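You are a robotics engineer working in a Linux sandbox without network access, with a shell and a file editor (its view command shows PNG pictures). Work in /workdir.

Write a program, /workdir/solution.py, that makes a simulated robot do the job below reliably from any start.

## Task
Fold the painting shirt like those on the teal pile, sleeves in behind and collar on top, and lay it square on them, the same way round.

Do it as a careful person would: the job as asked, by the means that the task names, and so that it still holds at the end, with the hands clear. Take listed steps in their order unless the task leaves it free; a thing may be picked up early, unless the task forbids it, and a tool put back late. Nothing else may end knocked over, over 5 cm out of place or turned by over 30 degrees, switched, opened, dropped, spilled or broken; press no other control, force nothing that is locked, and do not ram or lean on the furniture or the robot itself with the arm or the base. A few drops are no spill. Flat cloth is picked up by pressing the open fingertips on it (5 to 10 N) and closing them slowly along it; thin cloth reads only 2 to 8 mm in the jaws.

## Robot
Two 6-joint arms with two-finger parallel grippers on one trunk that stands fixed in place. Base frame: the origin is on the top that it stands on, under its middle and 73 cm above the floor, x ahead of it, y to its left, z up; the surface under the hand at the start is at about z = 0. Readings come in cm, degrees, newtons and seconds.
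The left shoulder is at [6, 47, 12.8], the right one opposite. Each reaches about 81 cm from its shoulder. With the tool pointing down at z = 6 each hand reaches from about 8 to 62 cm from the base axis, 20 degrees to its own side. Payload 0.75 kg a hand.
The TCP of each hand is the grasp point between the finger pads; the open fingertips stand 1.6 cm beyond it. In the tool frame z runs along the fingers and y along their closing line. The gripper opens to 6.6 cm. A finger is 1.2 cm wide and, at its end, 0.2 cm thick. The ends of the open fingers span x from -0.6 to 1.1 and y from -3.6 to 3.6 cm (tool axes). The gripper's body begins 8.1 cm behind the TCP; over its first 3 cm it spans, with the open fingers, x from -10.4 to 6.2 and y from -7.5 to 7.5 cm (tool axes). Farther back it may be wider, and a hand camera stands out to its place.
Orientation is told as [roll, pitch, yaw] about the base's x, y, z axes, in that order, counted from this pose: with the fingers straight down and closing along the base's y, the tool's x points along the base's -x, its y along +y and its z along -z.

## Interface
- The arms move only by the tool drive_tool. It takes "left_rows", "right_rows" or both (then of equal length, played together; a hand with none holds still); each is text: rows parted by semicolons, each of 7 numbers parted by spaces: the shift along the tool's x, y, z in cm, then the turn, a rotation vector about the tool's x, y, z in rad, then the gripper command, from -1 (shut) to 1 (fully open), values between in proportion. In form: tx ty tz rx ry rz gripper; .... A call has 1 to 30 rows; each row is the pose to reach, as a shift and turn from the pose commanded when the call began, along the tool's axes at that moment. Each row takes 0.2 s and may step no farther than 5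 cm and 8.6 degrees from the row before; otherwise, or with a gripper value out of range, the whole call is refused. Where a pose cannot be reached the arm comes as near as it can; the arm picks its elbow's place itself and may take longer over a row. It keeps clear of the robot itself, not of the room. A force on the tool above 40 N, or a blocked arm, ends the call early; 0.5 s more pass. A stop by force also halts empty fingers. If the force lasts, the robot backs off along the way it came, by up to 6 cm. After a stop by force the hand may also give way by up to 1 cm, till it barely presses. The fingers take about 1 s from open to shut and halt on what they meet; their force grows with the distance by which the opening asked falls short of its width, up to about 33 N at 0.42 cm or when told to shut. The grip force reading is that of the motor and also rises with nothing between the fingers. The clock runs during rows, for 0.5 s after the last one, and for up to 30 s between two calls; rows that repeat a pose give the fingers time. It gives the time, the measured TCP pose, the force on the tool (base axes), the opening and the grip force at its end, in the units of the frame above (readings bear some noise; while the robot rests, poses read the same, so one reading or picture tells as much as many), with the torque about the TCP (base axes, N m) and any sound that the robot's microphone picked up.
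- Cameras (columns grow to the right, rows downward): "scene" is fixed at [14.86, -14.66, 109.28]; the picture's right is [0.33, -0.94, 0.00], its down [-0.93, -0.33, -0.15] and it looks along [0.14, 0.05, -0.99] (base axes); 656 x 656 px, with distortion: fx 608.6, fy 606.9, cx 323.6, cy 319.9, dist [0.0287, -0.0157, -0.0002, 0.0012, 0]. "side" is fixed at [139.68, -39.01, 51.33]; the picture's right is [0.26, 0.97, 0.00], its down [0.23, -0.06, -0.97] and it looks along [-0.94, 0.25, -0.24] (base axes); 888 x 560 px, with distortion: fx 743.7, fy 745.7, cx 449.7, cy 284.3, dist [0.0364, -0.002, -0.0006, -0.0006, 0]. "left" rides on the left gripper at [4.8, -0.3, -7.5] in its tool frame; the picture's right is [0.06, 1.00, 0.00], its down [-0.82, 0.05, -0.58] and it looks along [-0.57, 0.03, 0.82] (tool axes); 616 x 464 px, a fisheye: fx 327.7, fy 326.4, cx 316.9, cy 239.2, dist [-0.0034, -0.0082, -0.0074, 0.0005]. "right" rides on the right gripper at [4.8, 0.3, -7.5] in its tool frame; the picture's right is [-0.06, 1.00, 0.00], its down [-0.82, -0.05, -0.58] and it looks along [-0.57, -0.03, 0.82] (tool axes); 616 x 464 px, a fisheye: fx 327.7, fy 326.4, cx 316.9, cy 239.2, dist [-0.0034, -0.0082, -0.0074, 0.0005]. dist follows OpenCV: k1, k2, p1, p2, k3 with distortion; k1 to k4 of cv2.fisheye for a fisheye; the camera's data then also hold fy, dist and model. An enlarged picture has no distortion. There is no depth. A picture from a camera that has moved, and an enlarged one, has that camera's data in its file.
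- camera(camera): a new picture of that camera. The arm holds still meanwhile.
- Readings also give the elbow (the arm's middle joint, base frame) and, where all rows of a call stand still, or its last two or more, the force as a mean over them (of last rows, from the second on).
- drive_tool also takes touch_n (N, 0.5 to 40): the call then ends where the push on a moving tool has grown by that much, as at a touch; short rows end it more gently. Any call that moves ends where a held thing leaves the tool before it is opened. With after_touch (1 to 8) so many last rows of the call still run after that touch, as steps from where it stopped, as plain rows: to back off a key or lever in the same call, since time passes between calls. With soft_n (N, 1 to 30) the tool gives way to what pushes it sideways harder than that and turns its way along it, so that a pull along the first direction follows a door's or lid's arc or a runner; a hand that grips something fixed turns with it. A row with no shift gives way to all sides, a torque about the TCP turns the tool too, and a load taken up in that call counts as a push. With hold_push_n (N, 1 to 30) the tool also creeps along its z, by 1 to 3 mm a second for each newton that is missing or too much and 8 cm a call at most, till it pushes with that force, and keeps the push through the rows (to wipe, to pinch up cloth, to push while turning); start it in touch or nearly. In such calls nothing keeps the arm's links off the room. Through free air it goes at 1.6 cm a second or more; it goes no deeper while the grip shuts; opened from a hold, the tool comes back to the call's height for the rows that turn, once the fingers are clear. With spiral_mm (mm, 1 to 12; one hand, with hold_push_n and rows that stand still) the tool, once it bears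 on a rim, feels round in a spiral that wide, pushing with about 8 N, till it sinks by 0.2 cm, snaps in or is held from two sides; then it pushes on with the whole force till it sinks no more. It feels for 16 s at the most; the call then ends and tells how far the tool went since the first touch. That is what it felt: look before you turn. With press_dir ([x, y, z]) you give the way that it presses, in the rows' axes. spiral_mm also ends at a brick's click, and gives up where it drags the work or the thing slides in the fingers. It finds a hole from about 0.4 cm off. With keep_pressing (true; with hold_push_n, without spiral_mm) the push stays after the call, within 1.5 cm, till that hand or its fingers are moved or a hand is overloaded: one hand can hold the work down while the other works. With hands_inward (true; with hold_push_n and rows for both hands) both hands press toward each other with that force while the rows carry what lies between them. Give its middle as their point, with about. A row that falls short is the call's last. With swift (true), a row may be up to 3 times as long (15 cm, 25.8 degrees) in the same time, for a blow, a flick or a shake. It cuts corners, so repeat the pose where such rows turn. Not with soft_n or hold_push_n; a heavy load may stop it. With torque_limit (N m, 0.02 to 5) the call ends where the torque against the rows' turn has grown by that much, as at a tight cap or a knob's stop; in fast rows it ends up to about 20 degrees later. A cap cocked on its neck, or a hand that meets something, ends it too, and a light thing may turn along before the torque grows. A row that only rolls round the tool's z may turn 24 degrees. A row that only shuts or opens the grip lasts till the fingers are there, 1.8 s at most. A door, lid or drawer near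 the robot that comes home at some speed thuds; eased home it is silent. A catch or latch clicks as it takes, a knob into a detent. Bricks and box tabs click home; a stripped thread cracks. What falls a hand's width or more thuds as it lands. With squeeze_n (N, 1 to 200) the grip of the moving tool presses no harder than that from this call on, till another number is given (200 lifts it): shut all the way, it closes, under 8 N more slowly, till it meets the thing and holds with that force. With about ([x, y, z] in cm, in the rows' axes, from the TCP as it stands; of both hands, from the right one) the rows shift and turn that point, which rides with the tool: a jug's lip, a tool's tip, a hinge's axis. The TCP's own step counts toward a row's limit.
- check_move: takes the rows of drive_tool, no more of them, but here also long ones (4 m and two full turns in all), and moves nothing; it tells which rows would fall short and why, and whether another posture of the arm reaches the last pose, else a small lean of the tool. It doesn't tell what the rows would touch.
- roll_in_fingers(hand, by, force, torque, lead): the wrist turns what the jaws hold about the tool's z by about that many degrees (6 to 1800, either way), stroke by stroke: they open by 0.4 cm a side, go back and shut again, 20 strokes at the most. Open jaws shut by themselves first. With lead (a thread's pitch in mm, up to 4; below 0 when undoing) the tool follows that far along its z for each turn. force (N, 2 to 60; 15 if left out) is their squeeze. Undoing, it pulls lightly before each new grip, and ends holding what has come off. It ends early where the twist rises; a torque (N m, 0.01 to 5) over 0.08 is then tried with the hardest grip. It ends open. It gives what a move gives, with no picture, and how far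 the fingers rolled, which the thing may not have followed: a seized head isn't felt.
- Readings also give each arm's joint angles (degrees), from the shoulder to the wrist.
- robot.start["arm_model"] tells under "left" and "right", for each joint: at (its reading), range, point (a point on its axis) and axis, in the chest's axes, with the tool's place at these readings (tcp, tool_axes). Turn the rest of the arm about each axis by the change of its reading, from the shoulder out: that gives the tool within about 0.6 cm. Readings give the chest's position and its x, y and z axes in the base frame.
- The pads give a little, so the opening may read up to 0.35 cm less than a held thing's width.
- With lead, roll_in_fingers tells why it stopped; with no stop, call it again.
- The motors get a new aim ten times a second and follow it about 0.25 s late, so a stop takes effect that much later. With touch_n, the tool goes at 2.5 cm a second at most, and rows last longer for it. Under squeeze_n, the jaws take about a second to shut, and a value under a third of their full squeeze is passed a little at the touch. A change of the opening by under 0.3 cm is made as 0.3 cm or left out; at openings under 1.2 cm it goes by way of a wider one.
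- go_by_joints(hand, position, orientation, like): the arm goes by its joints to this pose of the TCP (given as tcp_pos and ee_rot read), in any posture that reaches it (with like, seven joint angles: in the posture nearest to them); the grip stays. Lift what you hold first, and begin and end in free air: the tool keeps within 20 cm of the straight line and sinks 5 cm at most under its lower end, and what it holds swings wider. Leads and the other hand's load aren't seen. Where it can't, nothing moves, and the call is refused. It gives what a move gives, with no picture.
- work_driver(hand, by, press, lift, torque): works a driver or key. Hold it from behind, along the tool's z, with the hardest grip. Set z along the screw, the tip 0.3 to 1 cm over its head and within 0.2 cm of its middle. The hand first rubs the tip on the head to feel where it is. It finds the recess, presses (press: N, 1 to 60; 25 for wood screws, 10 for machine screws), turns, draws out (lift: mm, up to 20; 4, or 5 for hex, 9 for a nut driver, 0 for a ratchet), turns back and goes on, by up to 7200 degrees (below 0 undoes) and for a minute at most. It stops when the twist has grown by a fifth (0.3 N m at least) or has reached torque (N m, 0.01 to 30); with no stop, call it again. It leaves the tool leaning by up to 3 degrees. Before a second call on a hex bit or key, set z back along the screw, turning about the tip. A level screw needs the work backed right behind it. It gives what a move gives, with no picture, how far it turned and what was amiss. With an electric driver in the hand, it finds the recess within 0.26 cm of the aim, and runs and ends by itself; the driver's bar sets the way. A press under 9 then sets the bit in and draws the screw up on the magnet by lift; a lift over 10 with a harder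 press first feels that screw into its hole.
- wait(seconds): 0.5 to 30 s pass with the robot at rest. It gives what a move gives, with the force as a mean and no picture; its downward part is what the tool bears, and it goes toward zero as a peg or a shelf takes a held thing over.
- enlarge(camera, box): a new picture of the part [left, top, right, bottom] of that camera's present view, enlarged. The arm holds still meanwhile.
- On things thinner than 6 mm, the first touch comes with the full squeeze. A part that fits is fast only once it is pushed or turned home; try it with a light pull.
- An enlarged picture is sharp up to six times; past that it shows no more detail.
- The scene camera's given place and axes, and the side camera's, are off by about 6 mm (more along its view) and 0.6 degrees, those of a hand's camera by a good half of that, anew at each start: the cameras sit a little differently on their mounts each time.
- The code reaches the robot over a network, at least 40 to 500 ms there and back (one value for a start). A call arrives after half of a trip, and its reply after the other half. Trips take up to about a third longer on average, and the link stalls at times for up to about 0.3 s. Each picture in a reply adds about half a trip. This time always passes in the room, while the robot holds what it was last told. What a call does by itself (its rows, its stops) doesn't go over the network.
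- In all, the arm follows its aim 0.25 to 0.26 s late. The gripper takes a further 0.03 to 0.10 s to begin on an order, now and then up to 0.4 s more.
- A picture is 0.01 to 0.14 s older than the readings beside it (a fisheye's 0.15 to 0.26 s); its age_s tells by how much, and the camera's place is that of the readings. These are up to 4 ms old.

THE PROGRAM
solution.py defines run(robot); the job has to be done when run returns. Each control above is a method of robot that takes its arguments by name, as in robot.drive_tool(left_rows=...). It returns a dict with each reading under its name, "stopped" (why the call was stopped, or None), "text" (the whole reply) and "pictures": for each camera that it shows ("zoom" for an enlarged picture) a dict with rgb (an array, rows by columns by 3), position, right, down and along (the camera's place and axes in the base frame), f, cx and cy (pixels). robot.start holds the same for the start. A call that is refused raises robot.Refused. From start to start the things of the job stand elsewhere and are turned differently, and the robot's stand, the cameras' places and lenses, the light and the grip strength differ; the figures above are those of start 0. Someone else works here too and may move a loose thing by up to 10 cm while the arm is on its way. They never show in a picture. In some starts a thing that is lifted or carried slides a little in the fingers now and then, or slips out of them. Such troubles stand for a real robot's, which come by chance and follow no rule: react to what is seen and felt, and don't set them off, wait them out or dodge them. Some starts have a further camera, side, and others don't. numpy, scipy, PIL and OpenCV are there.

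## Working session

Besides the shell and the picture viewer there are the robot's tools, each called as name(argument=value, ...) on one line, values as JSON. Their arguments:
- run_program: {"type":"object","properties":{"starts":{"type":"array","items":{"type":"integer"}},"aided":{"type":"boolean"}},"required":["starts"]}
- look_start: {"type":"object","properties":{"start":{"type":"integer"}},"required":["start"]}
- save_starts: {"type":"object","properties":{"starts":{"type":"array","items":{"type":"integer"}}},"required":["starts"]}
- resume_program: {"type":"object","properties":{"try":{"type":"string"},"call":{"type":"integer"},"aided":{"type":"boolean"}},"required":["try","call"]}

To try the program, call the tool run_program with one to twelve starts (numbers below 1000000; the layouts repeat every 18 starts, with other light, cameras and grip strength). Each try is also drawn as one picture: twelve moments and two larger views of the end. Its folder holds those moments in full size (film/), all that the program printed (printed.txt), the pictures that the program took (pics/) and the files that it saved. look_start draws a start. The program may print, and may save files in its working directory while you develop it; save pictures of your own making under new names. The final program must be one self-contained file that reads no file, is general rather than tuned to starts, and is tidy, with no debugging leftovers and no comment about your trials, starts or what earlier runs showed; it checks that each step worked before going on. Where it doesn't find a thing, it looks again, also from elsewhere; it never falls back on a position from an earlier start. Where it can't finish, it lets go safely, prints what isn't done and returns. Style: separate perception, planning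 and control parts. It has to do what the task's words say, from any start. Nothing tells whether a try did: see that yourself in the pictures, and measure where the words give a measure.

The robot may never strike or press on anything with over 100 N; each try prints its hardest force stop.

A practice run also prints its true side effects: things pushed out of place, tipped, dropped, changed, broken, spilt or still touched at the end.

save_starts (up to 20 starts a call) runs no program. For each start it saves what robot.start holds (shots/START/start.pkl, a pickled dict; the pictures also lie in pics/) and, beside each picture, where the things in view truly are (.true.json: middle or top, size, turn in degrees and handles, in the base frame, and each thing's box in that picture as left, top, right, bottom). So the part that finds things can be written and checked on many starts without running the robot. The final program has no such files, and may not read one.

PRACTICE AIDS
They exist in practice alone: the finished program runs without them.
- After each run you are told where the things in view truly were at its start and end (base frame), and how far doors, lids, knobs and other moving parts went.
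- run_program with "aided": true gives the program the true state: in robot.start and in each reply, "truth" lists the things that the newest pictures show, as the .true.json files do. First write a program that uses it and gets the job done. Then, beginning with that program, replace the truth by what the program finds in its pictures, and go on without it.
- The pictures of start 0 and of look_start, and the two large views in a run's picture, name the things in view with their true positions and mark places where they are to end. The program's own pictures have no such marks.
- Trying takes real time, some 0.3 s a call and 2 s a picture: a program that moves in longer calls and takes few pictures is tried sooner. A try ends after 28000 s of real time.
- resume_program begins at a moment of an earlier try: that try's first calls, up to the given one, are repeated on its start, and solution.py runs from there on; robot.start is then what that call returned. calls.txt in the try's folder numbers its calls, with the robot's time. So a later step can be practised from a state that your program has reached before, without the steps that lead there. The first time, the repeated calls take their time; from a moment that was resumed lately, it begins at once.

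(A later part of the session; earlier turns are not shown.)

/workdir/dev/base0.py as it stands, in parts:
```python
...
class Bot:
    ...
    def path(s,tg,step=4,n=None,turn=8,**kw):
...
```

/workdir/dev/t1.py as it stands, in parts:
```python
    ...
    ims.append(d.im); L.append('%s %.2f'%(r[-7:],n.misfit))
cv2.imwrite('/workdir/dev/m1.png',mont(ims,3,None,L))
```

run_program(starts=[0,1,2,3,4,5,6,7,8,9,10,11], aided=true)

```text
start 0: the program ran to its end; ended at 84 s after 34 calls; force stops 0; side effects: smock is still touched; picture: runs/040_start0/film.png
truly, at the start (base frame, cm): teal painting shirt middle [31.2, 23.9, 3.2], its own corners (two of the hem, then the upper outer ends) [[23.6, 21.7, 0.1], [30.5, 24.1, 0.1], [38.2, 15.3, 0.1], [24.2, 30.2, 0.1]], the middle of its top edge [39.9, 23.5, 0.5], 20% lying open; folded teal shirt middle [34.0, 47.7, 3.1], turned 104.0 degrees; folded teal shirt middle [33.0, 46.5, 1.0], turned 101.0 degrees
truly, at the end (base frame, cm): teal painting shirt middle [38.2, -1.5, 6.1], its own corners (two of the hem, then the upper outer ends) [[52.6, 12.0, 0.1], [56.8, -17.4, 0.2], [29.9, -19.4, 8.3], [28.1, 18.4, 9.3]], the middle of its top edge [34.3, -1.3, 15.8], 60% lying open; folded teal shirt middle [34.0, 47.7, 3.1], turned 104.0 degrees; folded teal shirt middle [33.0, 46.5, 1.0], turned 101.0 degrees
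EXC Setback("left hand out of reach, approached as far as the arm can: row 22 (row 22: the arm would meet the robot's body; short by 0.6 cm and 2.0 degrees)")

start 1: the program ran to its end; ended at 70 s after 34 calls; force stops 0; side effects: smock is still touched; picture: runs/040_start1/film.png
truly, at the start (base frame, cm): teal painting shirt middle [30.0, 26.1, 3.2], its own corners (two of the hem, then the upper outer ends) [[22.1, 25.6, 0.1], [29.3, 26.5, 0.1], [35.0, 16.3, 0.1], [24.4, 33.8, 0.1]], the middle of its top edge [38.4, 23.9, 0.5], 20% lying open; folded teal shirt middle [30.8, 48.1, 3.1], turned 82.0 degrees; folded teal shirt middle [29.8, 48.5, 1.0], turned 79.0 degrees
truly, at the end (base frame, cm): teal painting shirt middle [38.7, -1.9, 7.2], its own corners (two of the hem, then the upper outer ends) [[53.0, 9.3, 0.2], [54.5, -16.9, 0.2], [32.4, -17.8, 8.9], [28.5, 16.2, 10.8]], the middle of its top edge [28.5, -1.6, 17.0], 60% lying open; folded teal shirt middle [30.8, 48.1, 3.1], turned 82.0 degrees; folded teal shirt middle [29.8, 48.5, 1.0], turned 79.0 degrees
EXC Setback("left hand out of reach, approached as far as the arm can: row 21 (row 21: the arm would meet the robot's body; short by 0.5 cm and 2.0 degrees)")

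start 2: the program ran to its end; ended at 70 s after 34 calls; force stops 0; side effects: smock is still touched; picture: runs/040_start2/film.png
truly, at the start (base frame, cm): teal painting shirt middle [16.0, 6.2, 3.2], its own corners (two of the hem, then the upper outer ends) [[8.3, 4.5, 0.1], [15.3, 6.4, 0.1], [22.5, -2.8, 0.1], [9.4, 12.9, 0.1]], the middle of its top edge [24.7, 5.3, 0.5], 20% lying open; folded teal shirt middle [31.0, 43.1, 3.1], turned 78.0 degrees; folded teal shirt middle [30.0, 43.3, 1.0], turned 75.0 degrees
truly, at the end (base frame, cm): teal painting shirt middle [35.8, -1.1, 8.5], its own corners (two of the hem, then the upper outer ends) [[48.2, 3.4, -7.8], [43.6, -11.7, 1.3], [31.3, -20.8, 15.1], [32.0, 20.2, 7.1]], the middle of its top edge [36.0, 2.1, 18.2], 36% lying open; folded teal shirt middle [31.0, 43.1, 3.1], turned 78.0 degrees; folded teal shirt middle [30.0, 43.3, 1.0], turned 75.0 degrees
EXC Setback("right hand out of reach, approached as far as the arm can: row 22 (row 22: the arm would meet the robot's body; short by 1.3 cm and 4.0 degrees)")

start 3: the program ran to its end; ended at 98 s after 46 calls; force stops 0; side effects: smock is still touched; picture: runs/040_start3/film.png
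truly, at the start (base frame, cm): teal painting shirt middle [25.5, 18.0, 3.2], its own corners (two of the hem, then the upper outer ends) [[17.6, 19.1, 0.1], [24.9, 18.4, 0.1], [28.4, 7.3, 0.1], [21.6, 26.6, 0.1]], the middle of its top edge [33.2, 14.1, 0.5], 21% lying open; folded teal shirt middle [39.3, 34.9, 3.1], turned 84.0 degrees; folded teal shirt middle [38.3, 35.2, 1.0], turned 81.0 degrees
truly, at the end (base frame, cm): teal painting shirt middle [22.9, -22.1, 0.9], its own corners (two of the hem, then the upper outer ends) [[36.2, 0.3, 0.2], [39.9, -18.2, 0.3], [29.1, -45.4, 5.2], [4.1, -7.5, 0.1]], the middle of its top edge [11.4, -31.8, 0.2], 67% lying open; folded teal shirt middle [39.3, 34.9, 3.1], turned 84.0 degrees; folded teal shirt middle [38.3, 35.2, 1.0], turned 81.0 degrees
EXC Setback('right hand out of reach, approached as far as the arm can: row 13 (row 13: joint 6 at its end (1 is at the shoulder); short by 1.1 cm and 1.0 degrees)')

start 4: the program ran to its end; ended at 99 s after 48 calls; force stops 0; side effects: smock is still touched; picture: runs/040_start4/film.png
truly, at the start (base frame, cm): teal painting shirt middle [21.5, 17.4, 3.2], its own corners (two of the hem, then the upper outer ends) [[13.6, 17.7, 0.1], [20.9, 17.8, 0.1], [25.4, 7.1, 0.1], [16.8, 25.6, 0.1]], the middle of its top edge [29.6, 14.3, 0.5], 20% lying open; folded teal shirt middle [31.0, 38.4, 3.1], turned 88.0 degrees; folded teal shirt middle [30.0, 38.3, 1.0], turned 85.0 degrees
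truly, at the end (base frame, cm): teal painting shirt middle [36.4, -2.6, 9.4], its own corners (two of the hem, then the upper outer ends) [[55.4, 2.4, 0.2], [39.2, -12.0, 0.1], [26.8, -15.9, 10.8], [31.2, 10.2, 8.9]], the middle of its top edge [30.6, 0.0, 16.1], 42% lying open; folded teal shirt middle [31.0, 38.4, 3.1], turned 88.0 degrees; folded teal shirt middle [30.0, 38.3, 1.0], turned 85.0 degrees
EXC Setback("left hand out of reach, approached as far as the arm can: row 22 (row 22: the arm would meet the robot's body; short by 1.7 cm and 5.0 degrees)")

start 5: the program ran to its end; ended at 75 s after 34 calls; force stops 0; side effects: smock is still touched; picture: runs/040_start5/film.png
truly, at the start (base frame, cm): teal painting shirt middle [32.0, 9.0, 3.2], its own corners (two of the hem, then the upper outer ends) [[24.1, 8.9, 0.1], [31.4, 9.4, 0.1], [36.6, -1.0, 0.1], [26.8, 16.9, 0.1]], the middle of its top edge [40.3, 6.4, 0.5], 20% lying open; folded teal shirt middle [28.5, 34.7, 3.1], turned 80.0 degrees; folded teal shirt middle [27.5, 35.0, 1.0], turned 77.0 degrees
truly, at the end (base frame, cm): teal painting shirt middle [41.3, -3.8, 6.8], its own corners (two of the hem, then the upper outer ends) [[53.5, 11.0, 0.2], [53.4, -12.5, 0.2], [31.5, -23.6, 8.4], [31.3, 13.0, 9.3]], the middle of its top edge [35.9, -4.5, 16.9], 54% lying open; folded teal shirt middle [28.5, 34.7, 3.1], turned 80.0 degrees; folded teal shirt middle [27.5, 35.0, 1.0], turned 77.0 degrees
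EXC Setback("left hand out of reach, approached as far as the arm can: row 21 (row 21: the arm would meet the robot's body; short by 0.4 cm and 1.0 degrees)")

start 6: the program ran to its end; ended at 84 s after 40 calls; force stops 0; side effects: smock is still touched; picture: runs/040_start6/film.png
truly, at the start (base frame, cm): teal painting shirt middle [27.3, 27.1, 3.2], its own corners (two of the hem, then the upper outer ends) [[19.9, 29.9, 0.1], [26.9, 27.7, 0.1], [27.9, 16.1, 0.1], [25.4, 36.4, 0.1]], the middle of its top edge [34.1, 21.7, 0.5], 20% lying open; folded teal shirt middle [41.0, 52.1, 3.1], turned 99.0 degrees; folded teal shirt middle [39.9, 51.0, 1.0], turned 96.0 degrees
truly, at the end (base frame, cm): teal painting shirt middle [35.8, -1.3, 8.2], its own corners (two of the hem, then the upper outer ends) [[52.2, 7.7, 0.6], [44.9, -18.7, 0.2], [27.4, -21.0, 12.8], [37.7, 20.1, 14.3]], the middle of its top edge [34.4, -1.0, 16.7], 49% lying open; folded teal shirt middle [41.0, 52.1, 3.1], turned 99.0 degrees; folded teal shirt middle [39.9, 51.0, 1.0], turned 96.0 degrees
EXC Setback("left hand out of reach, approached as far as the arm can: row 22 (row 22: the arm would meet the robot's body; short by 1.8 cm and 5.0 degrees)")

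start 7: the program ran to its end; ended at 79 s after 40 calls; force stops 0; side effects: smock is still touched; picture: runs/040_start7/film.png
truly, at the start (base frame, cm): teal painting shirt middle [34.7, 10.2, 3.2], its own corners (two of the hem, then the upper outer ends) [[27.2, 13.0, 0.1], [34.2, 10.8, 0.1], [35.2, -0.8, 0.1], [32.8, 19.5, 0.1]], the middle of its top edge [41.4, 4.7, 0.5], 20% lying open; folded teal shirt middle [32.5, 35.8, 3.1], turned 82.0 degrees; folded teal shirt middle [31.5, 36.2, 1.0], turned 79.0 degrees
truly, at the end (base frame, cm): teal painting shirt middle [33.7, -6.2, 9.3], its own corners (two of the hem, then the upper outer ends) [[49.8, -6.2, 0.5], [37.8, -19.5, 1.1], [38.1, -15.9, 18.0], [33.1, 16.6, 7.7]], the middle of its top edge [30.3, -2.0, 19.0], 32% lying open; folded teal shirt middle [32.5, 35.8, 3.1], turned 82.0 degrees; folded teal shirt middle [31.5, 36.2, 1.0], turned 79.0 degrees
EXC Setback("left hand out of reach, approached as far as the arm can: row 22 (row 22: the arm would meet the robot's body; short by 2.6 cm and 7.0 degrees)")

start 8: the program ran to its end; ended at 70 s after 34 calls; force stops 0; side effects: smock is still touched; picture: runs/040_start8/film.png
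truly, at the start (base frame, cm): teal painting shirt middle [22.6, 19.9, 3.2], its own corners (two of the hem, then the upper outer ends) [[14.7, 19.4, 0.1], [21.9, 20.3, 0.1], [27.7, 10.2, 0.1], [17.0, 27.5, 0.1]], the middle of its top edge [31.0, 17.8, 0.5], 20% lying open; folded teal shirt middle [38.3, 40.7, 3.1], turned 94.0 degrees; folded teal shirt middle [37.1, 40.1, 1.0], turned 91.0 degrees
truly, at the end (base frame, cm): teal painting shirt middle [36.9, -2.5, 8.2], its own corners (two of the hem, then the upper outer ends) [[54.0, 6.8, -3.3], [44.9, -19.8, 0.2], [31.8, -23.1, 11.9], [29.9, 20.6, 11.6]], the middle of its top edge [34.7, -1.2, 16.4], 50% lying open; folded teal shirt middle [38.3, 40.7, 3.1], turned 94.0 degrees; folded teal shirt middle [37.1, 40.1, 1.0], turned 91.0 degrees
EXC Setback("left hand out of reach, approached as far as the arm can: row 22 (row 22: the arm would meet the robot's body; short by 1.4 cm and 4.0 degrees)")

start 9: the program ran to its end; ended at 77 s after 34 calls; force stops 0; side effects: smock is still touched; picture: runs/040_start9/film.png
truly, at the start (base frame, cm): teal painting shirt middle [27.6, 25.2, 3.2], its own corners (two of the hem, then the upper outer ends) [[19.8, 23.6, 0.1], [26.8, 25.4, 0.1], [33.9, 16.1, 0.1], [21.0, 32.0, 0.1]], the middle of its top edge [36.2, 24.1, 0.5], 20% lying open; folded teal shirt middle [38.9, 50.9, 3.1], turned 66.0 degrees; folded teal shirt middle [38.0, 50.5, 1.0], turned 63.0 degrees
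truly, at the end (base frame, cm): teal painting shirt middle [39.1, -1.5, 6.6], its own corners (two of the hem, then the upper outer ends) [[55.6, 10.7, 0.1], [55.4, -16.4, 0.2], [31.2, -19.8, 9.4], [28.0, 17.8, 8.1]], the middle of its top edge [28.6, -0.8, 17.3], 62% lying open; folded teal shirt middle [38.9, 50.9, 3.1], turned 66.0 degrees; folded teal shirt middle [38.0, 50.5, 1.0], turned 63.0 degrees
EXC Setback("right hand out of reach, approached as far as the arm can: row 22 (row 22: the arm would meet the robot's body; short by 0.7 cm and 2.0 degrees)")

start 10: the program ran to its end; ended at 35 s after 16 calls; force stops 0; side effects: none; picture: runs/040_start10/film.png
truly, at the start (base frame, cm): teal painting shirt middle [19.6, 10.9, 3.2], its own corners (two of the hem, then the upper outer ends) [[12.2, 13.8, 0.1], [19.1, 11.5, 0.1], [19.9, -0.1, 0.1], [17.8, 20.2, 0.1]], the middle of its top edge [26.2, 5.4, 0.5], 21% lying open; folded teal shirt middle [32.5, 46.0, 3.1], turned 92.0 degrees; folded teal shirt middle [31.5, 45.6, 1.0], turned 89.0 degrees
truly, at the end (base frame, cm): teal painting shirt middle [19.6, 10.9, 3.2], its own corners (two of the hem, then the upper outer ends) [[12.2, 13.8, 0.1], [19.1, 11.5, 0.1], [19.9, -0.1, 0.1], [17.8, 20.2, 0.1]], the middle of its top edge [26.2, 5.4, 0.5], 21% lying open; folded teal shirt middle [32.5, 46.0, 3.1], turned 92.0 degrees; folded teal shirt middle [31.5, 45.6, 1.0], turned 89.0 degrees
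EXC ValueError('attempt to get argmax of an empty sequence')

start 11: the program ran to its end; ended at 89 s after 40 calls; force stops 0; side effects: smock is still touched; picture: runs/040_start11/film.png
truly, at the start (base frame, cm): teal painting shirt middle [23.2, 17.7, 3.2], its own corners (two of the hem, then the upper outer ends) [[15.4, 19.3, 0.1], [22.7, 18.2, 0.1], [25.5, 6.9, 0.1], [19.8, 26.6, 0.1]], the middle of its top edge [30.8, 13.4, 0.5], 20% lying open; folded teal shirt middle [32.1, 39.4, 3.1], turned 110.0 degrees; folded teal shirt middle [31.2, 38.5, 1.0], turned 107.0 degrees
truly, at the end (base frame, cm): teal painting shirt middle [35.0, -4.8, 7.7], its own corners (two of the hem, then the upper outer ends) [[53.1, -1.2, 0.2], [41.5, -18.1, 0.2], [29.3, -21.2, 8.7], [26.6, 14.9, 6.1]], the middle of its top edge [35.3, -0.1, 9.9], 37% lying open; folded teal shirt middle [32.1, 39.4, 3.1], turned 110.0 degrees; folded teal shirt middle [31.2, 38.5, 1.0], turned 107.0 degrees
EXC Setback("left hand out of reach, approached as far as the arm can: row 23 (row 23: the arm would meet the robot's body; short by 0.5 cm and 2.0 degrees)")
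```

```bash
cd /workdir; cut -c1-220 runs/040_start0/log.txt; tail -n 12 runs/040_start10/log.txt; grep -h "calib\|^stack" runs/040_start*/log.txt | cut -c1-230; grep -n "" runs/029_start0/calls.txt | sed -n 10,26p | cut -c1-250
```

```text
    drive #3 t5.1 n1  l tip[29.0,56.0,30.8] err[0.0,-0.0,-0.2] F[-3.0,-2.0,-3.0] o0.00 r tip[30.1,-48.0,27.1] err[0.1,-0.0,-0.9] F[0.0,0.0,-5.0] o0.00 
calib 4 [-0.08,-0.27,-0.32,-0.34,0.16,-0.26] raw [[-5.0,-1.9],[-5.8,-6.9],[-7.7,-0.4],[-2.8,-7.9]] res [[0.7,2.4],[-1.0,-3.0],[-2.5,3.3],[2.2,-3.5]]
    drive #14 t36.6 n1  l tip[29.3,56.0,30.2] err[0.3,0.0,-0.8] F[5.0,1.0,1.0] o6.60 r tip[30.1,-48.0,27.2] err[0.2,-0.0,-0.8] F[3.0,0.0,-1.0] o6.60 
stack [34.0,47.7,14.9] true ['[33.0,46.5,11.0]', '[34.0,47.7,14.0]']
look #16 area 307 true mid[31.2,23.9,3.2] corners[[23.6,21.7,0.1],[30.5,24.1,0.1],[38.2,15.3,0.1],[24.2,30.2,0.1]] neck[39.9,23.5,0.5] top11.1 open0.2
neck [29.0,33.8,-82.8] 0.40
OPEN [24.8,49.5,-77.1] body 35.45 sleeves 2.27 cuffs 5.31 beyond 0.00
== draw_apart #16 t37 real 55
    drive #18 t41.6 n4  l tip[38.2,15.2,2.9] err[-0.1,0.0,-0.1] F[1.0,-1.0,2.0] o5.00 
    drive #19 t42.9 n2  l tip[38.2,15.2,0.9] err[-0.1,0.0,-0.1] F[1.0,-1.0,3.0] o5.00 
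    drive #20 t44.7 n5 6.0 l tip[38.3,15.1,0.3] err[-0.0,-0.0,-0.7] F[2.0,-2.0,20.0] o5.08 
    drive #21 t46.3 n4 6.0 l tip[36.9,17.0,0.3] err[0.1,-0.2,-0.7] F[7.0,-7.0,8.0] o0.36 
  pinched l[36.9,17.0,0.3] want[36.8,17.2] o0.36
    drive #22 t52.0 n24  l tip[27.9,-18.5,1.5] err[-0.0,0.5,0.0] F[-4.0,14.0,2.0] o0.36 
    drive #23 t58.2 n2  l tip[28.0,-18.7,1.4] err[-0.0,0.3,-0.1] F[-5.0,15.0,1.0] o4.04 
    drive #24 t60.2 n6  l tip[27.8,-19.8,7.9] err[-0.2,0.2,-3.5] F[0.0,-0.0,-4.0] o4.04 
look #26 area 625 true mid[29.5,2.2,1.5] corners[[21.9,15.5,0.4],[27.2,3.2,0.2],[28.2,-19.5,0.8],[32.3,24.7,0.3]] neck[41.0,0.6,0.2] top6.1 open0.44
neck [41.9,0.8,178.3] 0.18
OPEN [37.8,-18.4,109.1] body 23.37 sleeves 2.29 cuffs 4.90 beyond 0.00
== lay_out #26 t63 real 399
    drive #29 t69.5 n4  l tip[37.6,15.5,3.0] err[-0.0,0.0,-0.0] F[0.0,-1.0,3.0] o4.84 r tip[35.4,-13.0,3.0] err[0.0,-0.1,-0.0] F[2.0,1.0,3.0] o4.80 
    drive #30 t70.8 n2  l tip[37.6,15.5,1.0] err[-0.1,-0.0,-0.1] F[1.0,-2.0,3.0] o4.84 r tip[35.4,-12.9,0.9] err[0.1,-0.1,-0.1] F[2.0,2.0,4.0] o4.80 
    drive #31 t72.6 n5 6.0 l tip[37.6,15.5,0.4] err[-0.0,-0.0,-0.6] F[-4.0,3.0,12.0] o4.84 r tip[35.6,-12.7,-0.1] err[0.2,0.0,-1.1] F[1.0,1.0,16.0] o4.80 
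    drive #32 t74.2 n4 6.0 l tip[35.9,14.8,0.4] err[0.5,0.2,-0.6] F[8.0,-5.0,10.0] o0.22 r tip[34.0,-11.5,0.0] err[0.6,-0.1,-1.0] F[6.0,8.0,10.0] o0.32 
  pinched l[35.9,14.8,0.4] want[35.4,14.6] o0.22 r[34.0,-11.5,0.0] want[33.4,-11.5] o0.32
    drive #33 t78.5 n17  l tip[44.8,13.6,44.5] err[0.8,-0.9,-1.4] F[3.0,-4.0,2.0] o0.20 r tip[44.8,-13.5,44.6] err[0.9,0.9,-1.3] F[8.0,11.0,12.0] o0.28 
    drive #34 t83.8 n30  l tip[31.4,14.3,16.3] err[14.8,-0.2,12.0] F[2.0,-9.0,-1.0] o0.20 r tip[31.1,-14.5,15.8] err[14.5,-0.0,11.5] F[2.0,5.0,-3.0] o0.28 left hand out of reach, approached as far as the arm can: row 22 
Traceback (most recent call last):
  File "solution.py", line 1318, in run
    try: experiment(robot) if 'experiment' in globals() else _run(robot)
                                                             ~~~~^^^^^^^
  File "solution.py", line 1250, in run
    Job(robot).run()
    ~~~~~~~~~~~~~~^^
  File "solution.py", line 1132, in run
    spread = self.spread_out()
  File "solution.py", line 1152, in spread_out
    self.lay_out(neckline)
    ~~~~~~~~~~~~^^^^^^^^^^
  File "solution.py", line 1263, in w
    r=f(*a,**k); fn(r,*a,**k); return r
  File "solution.py", line 1178, in lay_out
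    self.arms.follow({hand: path[len(LIFT) + 1:] for hand, path in paths.items()}, step=3.0)
    ~~~~~~~~~~~~~~~~^^^^^^^^^^^^^^^^^^^^^^^^^^^^^^^^^^^^^^^^^^^^^^^^^^^^^^^^^^^^^^^^^^^^^^^^
  File "solution.py", line 648, in follow
    raise Setback(trouble)
<run_path>.Setback: left hand out of reach, approached as far as the arm can: row 22 (row 22: the arm would meet the robot's body; short by 0.6 cm and 2.0 degrees)

END #34 real 558
    "cuffs": max(CUFF[1] - side * spread.cuff(side)[1] for side in (1, -1)) / 3.0,
                                  ~~~~~~~~~~~^^^^^^
  File "solution.py", line 406, in cuff
    return edge[np.argmax(edge @ [-0.2, side])]
                ~~~~~~~~~^^^^^^^^^^^^^^^^^^^^^
    return _wrapfunc(a, 'argmax', axis=axis, out=out, **kwds)
    return bound(*args, **kwds)
ValueError: attempt to get argmax of an empty sequence

END #16 real 45
calib 4 [-0.08,-0.27,-0.32,-0.34,0.16,-0.26] raw [[-5.0,-1.9],[-5.8,-6.9],[-7.7,-0.4],[-2.8,-7.9]] res [[0.7,2.4],[-1.0,-3.0],[-2.5,3.3],[2.2,-3.5]]
stack [34.0,47.7,14.9] true ['[33.0,46.5,11.0]', '[34.0,47.7,14.0]']
calib 4 [0.01,-0.25,0.46,-0.36,-0.04,-0.26] raw [[0.7,1.0],[-9.9,0.5],[-2.2,3.6],[-10.1,-2.5]] res [[5.6,0.0],[-4.9,0.2],[2.5,3.0],[-4.8,-3.3]]
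stack [31.9,48.1,-7.0] true ['[29.8,48.5,-11.0]', '[30.8,48.1,-8.0]']
calib 4 [-0.12,0.02,-0.89,-0.06,0.38,0.29] raw [[-4.2,-6.8],[4.6,-3.0],[-3.2,-8.9],[7.3,-3.1]] res [[-4.9,-1.1],[3.6,1.5],[-3.7,-4.1],[5.6,2.1]]
stack [31.4,44.7,2.4] true ['[31.5,45.6,-1.0]', '[32.5,46.0,2.0]']
calib 4 [0.21,0.15,-0.68,-0.02,0.01,-0.47] raw [[-6.1,-10.6],[0.0,-1.8],[23.0,20.4],[0.3,-1.4]] res [[-4.0,-9.2],[-1.3,-1.5],[23.2,20.1],[0.1,1.3]]
stack [32.4,38.4,20.3] true ['[31.2,38.5,17.0]', '[32.1,39.4,20.0]']
calib 4 [-0.01,0.03,0.11,-0.07,-0.04,0.42] raw [[0.0,-2.3],[2.8,4.8],[-0.8,-5.2],[0.5,5.2]] res [[-0.7,-2.6],[2.6,3.6],[-0.9,-6.0],[-0.5,4.2]]
stack [30.5,41.4,-10.8] true ['[30.0,43.3,-15.0]', '[31.0,43.1,-12.0]']
calib 4 [-0.04,0.1,-0.01,-0.03,0.11,0.25] raw [[-7.5,-4.5],[-0.2,2.1],[15.4,-12.4],[1.8,1.0]] res [[-8.4,-1.8],[-0.8,4.0],[14.9,-10.0],[0.6,3.1]]
stack [38.9,34.7,-6.0] true ['[38.3,35.2,-9.0]', '[39.3,34.9,-6.0]']
calib 3 [-0.25,0.17,0.24,0.32,0.4,0.19] raw [[10.6,-5.9],[2.4,-4.7],[1.3,-6.3]] res [[6.6,-0.5],[-1.0,0.8],[-2.4,-1.1]]
stack [31.2,37.8,-1.3] true ['[30.0,38.3,-5.0]', '[31.0,38.4,-2.0]']
calib 3 [-0.34,0.26,0.14,0.75,0.47,-0.23] raw [[8.7,-3.1],[5.2,-10.5],[4.4,-10.4]] res [[2.8,4.0],[-0.9,-2.0],[-1.0,-2.2]]
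stack [28.3,35.2,-9.3] true ['[27.5,35.0,-13.0]', '[28.5,34.7,-10.0]']
calib 4 [-0.1,0.04,-1.37,0.18,0.31,0.4] raw [[9.4,-2.8],[8.7,5.2],[7.5,-4.9],[12.1,5.7]] res [[-0.8,-1.9],[0.6,2.6],[-0.2,-5.4],[0.5,3.2]]
stack [40.3,51.6,10.1] true ['[39.9,51.0,6.0]', '[41.0,52.1,9.0]']
calib 3 [0.1,-0.23,-0.02,-1.25,-0.08,0.79] raw [[-12.9,-15.1],[-21.3,10.0],[-25.1,7.1]] res [[3.2,-15.9],[0.6,5.4],[-7.0,0.6]]
stack [32.8,34.2,-6.5] true ['[31.5,36.2,-11.0]', '[32.5,35.8,-8.0]']
calib 4 [0.05,0.23,0.51,0.56,-0.19,-0.28] raw [[9.1,3.2],[2.9,-2.7],[9.3,4.9],[3.5,-0.1]] res [[2.9,1.0],[-3.2,-3.2],[2.7,3.8],[-1.6,-1.3]]
stack [38.3,41.0,4.5] true ['[37.1,40.1,1.0]', '[38.3,40.7,4.0]']
calib 4 [-0.09,-0.02,0.63,0.15,-0.01,-0.03] raw [[5.4,2.6],[-1.3,0.6],[3.5,2.1],[-1.8,0.2]] res [[3.8,0.9],[-2.4,-0.4],[1.8,0.9],[-2.7,-1.4]]
stack [39.2,50.3,-22.5] true ['[38.0,50.5,-27.0]', '[38.9,50.9,-24.0]']
10:10 21.2 s drive_tool
11:11 22.9 s drive_tool
12:12 24.5 s drive_tool
13:13 27.1 s drive_tool
14:14 31.3 s drive_tool
15:15 31.6 s camera
16:16 38.8 s drive_tool
17:17 40.2 s drive_tool
18:18 41.8 s drive_tool
19:19 44.0 s drive_tool
20:20 46.4 s go_by_joints
21:21 48.8 s go_by_joints
22:22 49.1 s camera
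23:23 49.5 s enlarge
24:24 51.0 s wait
```

```bash
cd /workdir; cat dev/mont.py; cat > dev/b.py <<'E'
"""b.py RUN pattern [index] [box]: montage of one top view per start of a batch -> dev/m1.png"""
import sys,glob,cv2,numpy as np,os,re
run,pat=sys.argv[1],sys.argv[2]; idx=int(sys.argv[3]) if len(sys.argv)>3 else -1
x0,x1,y0,y1=[float(v) for v in os.environ.get('B','0,58,-34,42').split(',')]; k=float(os.environ.get('S',0.62)); C=int(os.environ.get('C',4))
only=os.environ.get('ONLY'); ims=[]
for d in sorted(glob.glob('/workdir/runs/%s_start*'%run),key=lambda d:int(re.findall(r'start(\d+)',d)[0])):
    s=re.findall(r'start(\d+)',d)[0]
    if only and s not in only.split(','): continue
    f=sorted(glob.glob(d+'/v*%s*.png'%pat))
    try: fs=f if idx==99 else [f[idx]]
    except IndexError: continue
    for f in fs:
        im=cv2.imread(f); H,W=im.shape[:2]
        im=im[int(H-(x1+8)*8):int(H-(x0+8)*8),int(W-(y1+50)*8):int(W-(y0+50)*8)]; im=cv2.resize(im,None,fx=k,fy=k,interpolation=cv2.INTER_AREA)
        cv2.putText(im,s+' '+os.path.basename(f)[:-4],(3,14),0,0.45,(255,255,255),2); cv2.putText(im,s+' '+os.path.basename(f)[:-4],(3,14),0,0.45,(0,0,0),1); ims.append(im)
while len(ims)%C: ims.append(0*ims[0])
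cv2.imwrite('/workdir/dev/m1.png',np.vstack([np.hstack(ims[i:i+C]) for i in range(0,len(ims),C)]))
E
python3 dev/b.py 040 draw_apart 0; grep -v "drive #" runs/040_start3/log.txt | cut -c1-200 | head -20; grep  "drive #" runs/040_start3/log.txt | tail -n 2 | cut -c1-200;  grep -h "pinched" runs/040_start*/log.txt
```

```text
import sys,cv2,numpy as np
def mont(ims,cols,w=None,labels=None):
    out=[]
    for i,im in enumerate(ims):
        if isinstance(im,str): im=cv2.imread(im)
        if w: im=cv2.resize(im,(w,int(im.shape[0]*w/im.shape[1])),interpolation=cv2.INTER_AREA)
        im=im.copy()
        if labels: cv2.putText(im,str(labels[i]),(4,16),0,0.5,(0,0,255),2)
        out.append(im)
    H=max(i.shape[0] for i in out);W=max(i.shape[1] for i in out)
    rows=(len(out)+cols-1)//cols
    M=np.zeros((rows*H,cols*W,3),np.uint8)
    for i,im in enumerate(out):
        M[i//cols*H:i//cols*H+im.shape[0],i%cols*W:i%cols*W+im.shape[1]]=im
    return M
if __name__=='__main__':
    import os
    fs=sys.argv[4:]
    cv2.imwrite(sys.argv[1],mont(fs,int(sys.argv[2]),int(sys.argv[3]),['/'.join(f.split('/')[-3:])[-30:] for f in fs]))
calib 4 [-0.04,0.1,-0.01,-0.03,0.11,0.25] raw [[-7.5,-4.5],[-0.2,2.1],[15.4,-12.4],[1.8,1.0]] res [[-8.4,-1.8],[-0.8,4.0],[14.9,-10.0],[0.6,3.1]]
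stack [38.9,34.7,-6.0] true ['[38.3,35.2,-9.0]', '[39.3,34.9,-6.0]']
look #16 area 282 true mid[25.5,18.0,3.2] corners[[17.6,19.1,0.1],[24.9,18.4,0.1],[28.4,7.3,0.1],[21.6,26.6,0.1]] neck[33.2,14.1,0.5] top11.1 open0.21
neck [27.5,26.1,-118.9] 0.38
OPEN [15.4,41.3,-70.2] body 36.36 sleeves 2.26 cuffs 5.86 beyond 0.00
== draw_apart #16 t34 real 46
  pinched r[27.7,9.1,0.4] want[27.2,9.2] o0.34
look #26 area 569 true mid[26.3,3.1,1.6] corners[[18.6,16.5,0.2],[24.3,8.6,0.3],[29.1,-18.9,0.1],[28.5,23.0,0.1]] neck[36.7,-0.9,0.2] top6.1 open0.4
neck [36.9,-1.1,169.2] 0.21
OPEN [31.2,-20.2,99.3] body 25.75 sleeves 2.25 cuffs 4.77 beyond 0.00
== lay_out #26 t51 real 216
  pinched l[34.0,8.9,0.2] want[33.3,9.3] o0.41 r[29.5,-8.2,0.8] want[29.1,-8.0] o0.65
look #40 area 1011 true mid[16.6,-5.9,0.8] corners[[41.4,-0.3,0.2],[29.6,-19.7,0.4],[8.5,-26.4,1.6],[13.3,16.8,0.1]] neck[2.6,-5.3,0.4] top3.5 open0.69
neck [2.3,-0.2,-9.7] 0.41
OPEN [-3.0,6.4,-27.4] body 10.73 sleeves 2.28 cuffs 2.13 beyond 1.33
== draw_apart #40 t87 real 676
  pinched r[7.3,-23.6,0.5] want[7.8,-23.5] o0.34
Traceback (most recent call last):
  File "solution.py", line 1318, in run
    try: experiment(robot) if 'experiment' in globals() else _run(robot)
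```

View /workdir/dev/m1.png

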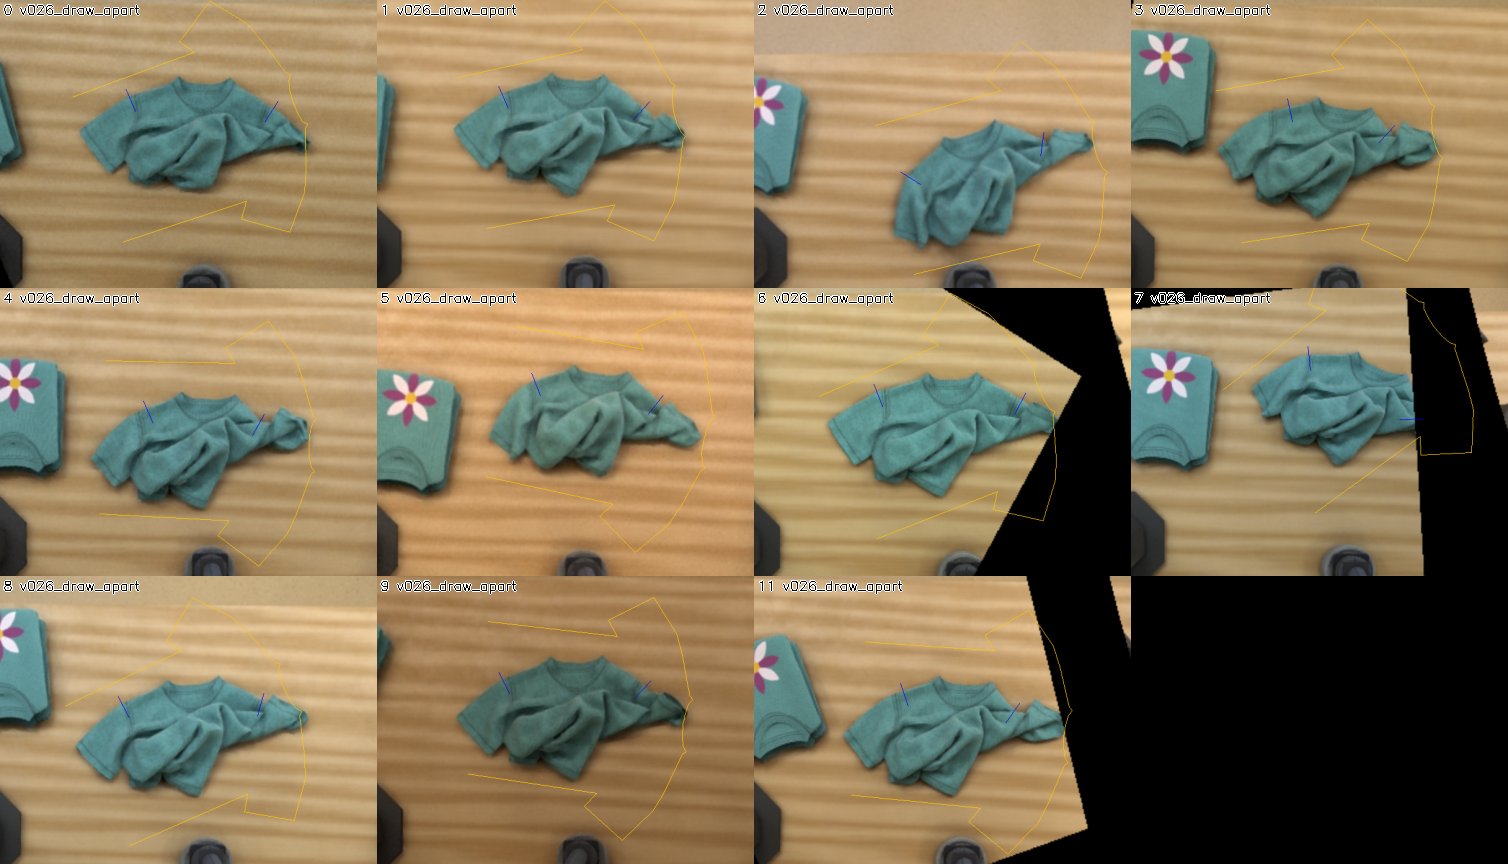

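View /workdir/runs/040_start8/film.png

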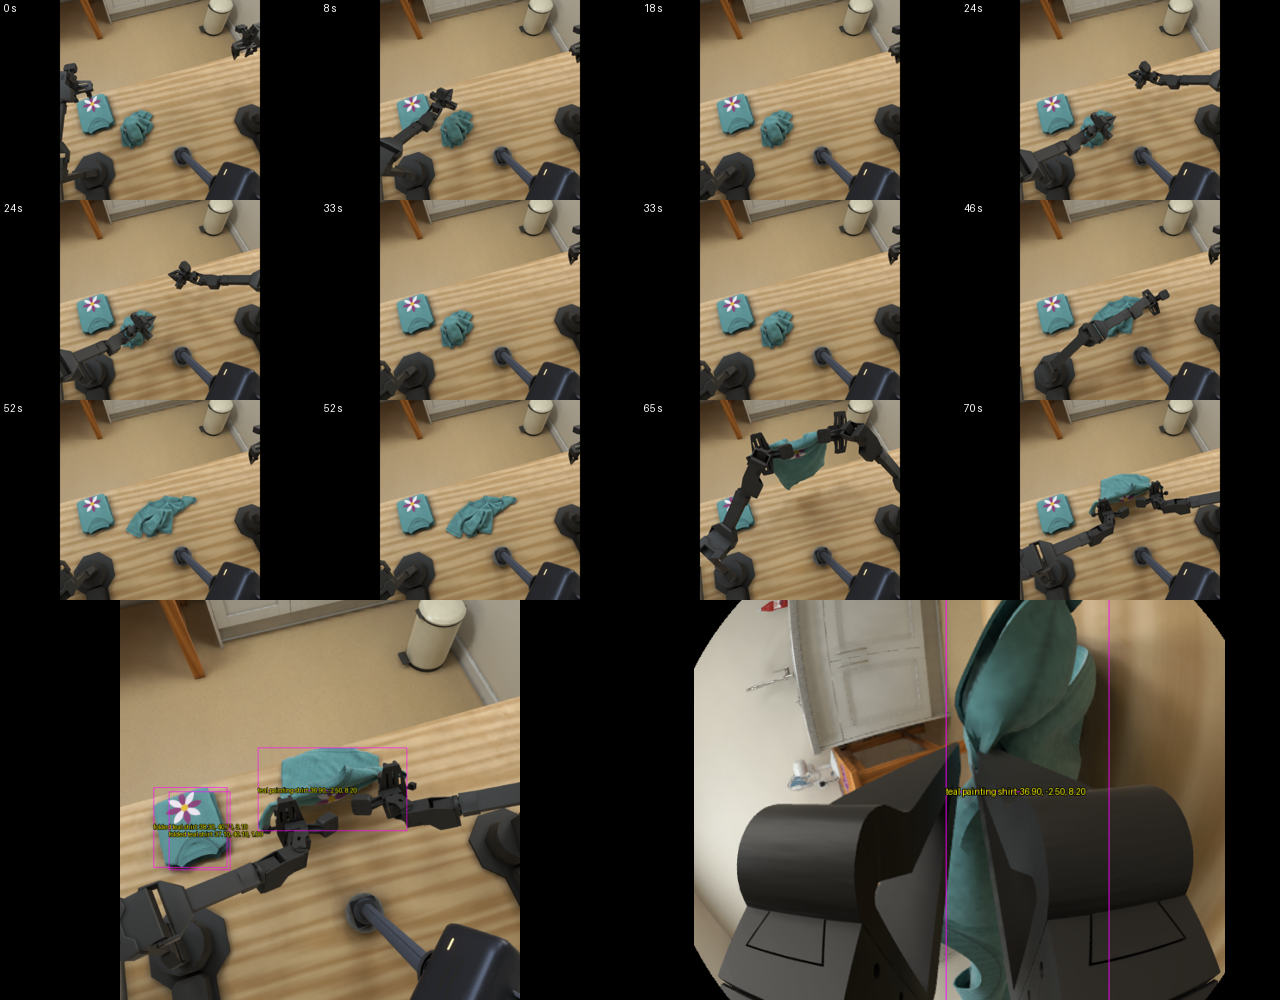

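```bash
cd /workdir; ls runs/040_start8/film runs/040_start8/pics; python3 - <<'E'
import cv2,glob; print([cv2.imread(f).shape for f in sorted(glob.glob('runs/040_start8/film/*'))])
E
```

```text
runs/040_start8/film:
00_0s.png
01_8s.png
02_18s.png
03_24s.png
04_24s.png
05_33s.png
06_33s.png
07_46s.png
08_52s.png
09_52s.png
10_65s.png
11_70s.png

runs/040_start8/pics:
000_left.json
000_left.png
000_right.json
000_right.png
000_scene.json
000_scene.png
000_side.json
000_side.png
007_scene.json
007_scene.png
014_scene.json
014_scene.png
019_scene.json
019_scene.png
020_scene.json
020_scene.png
033_scene.json
033_scene.png
[(400, 640, 3), (400, 640, 3), (400, 640, 3), (400, 640, 3), (400, 640, 3), (400, 640, 3), (400, 640, 3), (400, 640, 3), (400, 640, 3), (400, 640, 3), (400, 640, 3), (400, 640, 3)]
```

```bash
cd /workdir; ONLY=3,4 B=-6,58,-34,42 S=1 C=2 python3 dev/b.py 040 lay_out 0; grep -v "drive #" runs/040_start7/log.txt | cut -c1-200 | head -12;  grep "drive #" runs/040_start3/log.txt | sed -n 14,22p | cut -c1-200
```

```text
calib 3 [0.1,-0.23,-0.02,-1.25,-0.08,0.79] raw [[-12.9,-15.1],[-21.3,10.0],[-25.1,7.1]] res [[3.2,-15.9],[0.6,5.4],[-7.0,0.6]]
stack [32.8,34.2,-6.5] true ['[31.5,36.2,-11.0]', '[32.5,35.8,-8.0]']
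look #16 area 303 true mid[34.7,10.2,3.2] corners[[27.2,13.0,0.1],[34.2,10.8,0.1],[35.2,-0.8,0.1],[32.8,19.5,0.1]] neck[41.4,4.7,0.5] top11.1 open0.2
neck [27.6,6.9,14.9] 0.46
OPEN [11.7,19.4,-27.8] body 35.60 sleeves 2.28 cuffs 5.91 beyond 0.00
== draw_apart #16 t35 real 44
  pinched r[36.2,-0.5,0.4] want[36.0,-0.2] o0.17
  wrist shift [0.0,0.0,0.0] turn 0.0
  wrist shift [0.0,0.0,0.0] turn 0.0
look #32 area 476 true mid[31.8,-1.4,1.7] corners[[26.8,12.3,0.2],[31.2,3.5,0.1],[26.7,-22.9,0.1],[36.7,16.5,0.1]] neck[40.6,-7.2,0.2] top6.2 open0.39
neck [42.6,-8.4,155.7] 0.24
OPEN [50.7,-20.4,126.8] body 28.43 sleeves 2.29 cuffs 4.98 beyond 0.00
    drive #33 t65.0 n17  l tip[44.7,6.1,44.1] err[0.7,-1.1,-1.9] F[8.0,-9.0,10.0] o0.24 r tip[44.8,-12.2,43.9] err[0.8,1.0,-2.0] F[5.0,5.0,4.0] o0.54 
    drive #34 t71.6 n30  l tip[18.0,6.9,5.2] err[-0.0,-0.2,0.2] F[-0.0,-4.0,3.0] o0.24 r tip[18.0,-13.1,5.1] err[-0.0,0.1,0.1] F[0.0,4.0,2.0] o0.48 
    drive #35 t72.8 n3  l tip[10.4,6.7,1.6] err[0.3,-0.4,0.6] F[0.0,-2.0,3.0] o0.24 r tip[10.4,-12.9,1.7] err[0.4,0.3,0.7] F[3.0,1.0,8.0] o0.44 
    drive #36 t79.7 n2  l tip[10.1,6.9,1.3] err[0.1,-0.3,0.3] F[0.0,0.0,2.0] o2.65 r tip[10.3,-12.9,1.7] err[0.3,0.2,0.7] F[0.0,0.0,1.0] o2.58 
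    drive #37 t81.7 n7  l tip[6.4,9.8,8.0] err[-0.1,0.2,-1.0] F[-1.0,-1.0,-5.0] o2.65 r tip[6.4,-15.9,8.1] err[-0.1,-0.3,-0.8] F[-1.0,-0.0,-5.0] o2.62 
    drive #42 t90.6 n4  r tip[6.7,-25.8,3.1] err[0.1,-0.1,0.1] F[1.0,1.0,4.0] o5.00 
    drive #43 t91.6 n2  r tip[6.7,-25.7,1.1] err[0.1,-0.0,0.1] F[2.0,1.0,4.0] o5.00 
    drive #44 t93.2 n5 6.0 r tip[6.6,-25.5,0.5] err[-0.0,0.2,-0.5] F[2.0,-0.0,8.0] o5.00 
    drive #45 t94.6 n4 6.0 r tip[7.3,-23.6,0.5] err[-0.5,-0.2,-0.5] F[-5.0,-8.0,13.0] o0.34 
```

View /workdir/dev/m1.png

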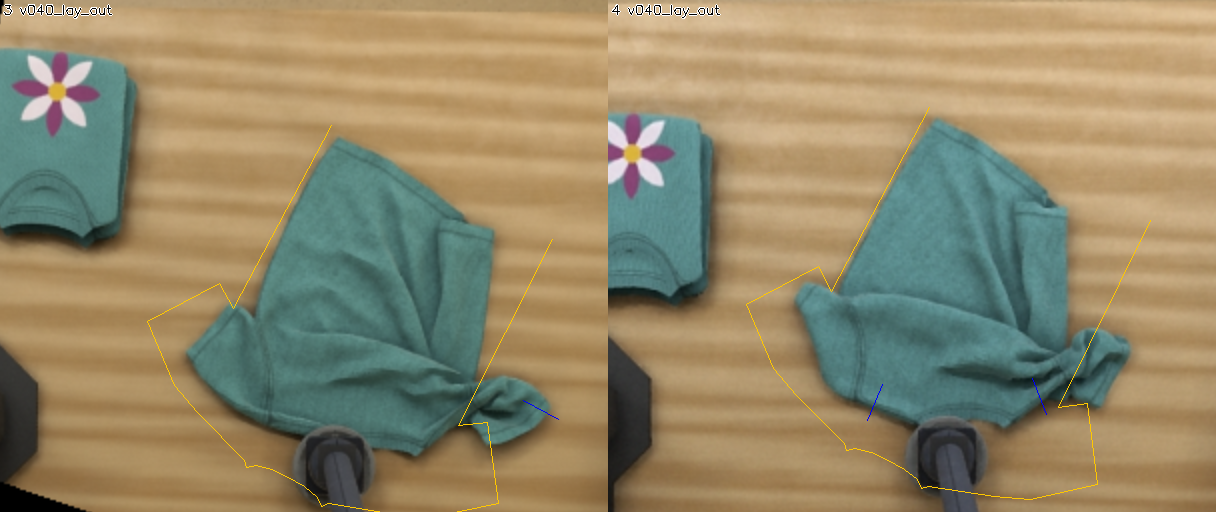

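```bash
cd /workdir; ONLY=0,4,8,5 B=14,46,-26,30 S=1.7 C=2 python3 dev/b.py 040 draw_apart 0; cp dev/m1.png dev/m2.png;  ONLY=0,4,8,5,2,7 B=2,48,-6,40 S=1.3 C=3 python3 dev/b.py 040 _ 0; ls runs/040_start0/v*; ls runs/040_start7/pics
```

```text
runs/040_start0/v015_.png
runs/040_start0/v016_.png
runs/040_start0/v026_draw_apart.png
000_left.json
000_left.png
000_right.json
000_right.png
000_scene.json
000_scene.png
000_side.json
000_side.png
008_scene.json
008_scene.png
015_scene.json
015_scene.png
020_scene.json
020_scene.png
021_scene.json
021_scene.png
033_scene.json
033_scene.png
035_right.json
035_right.png
039_right.json
039_right.png
```

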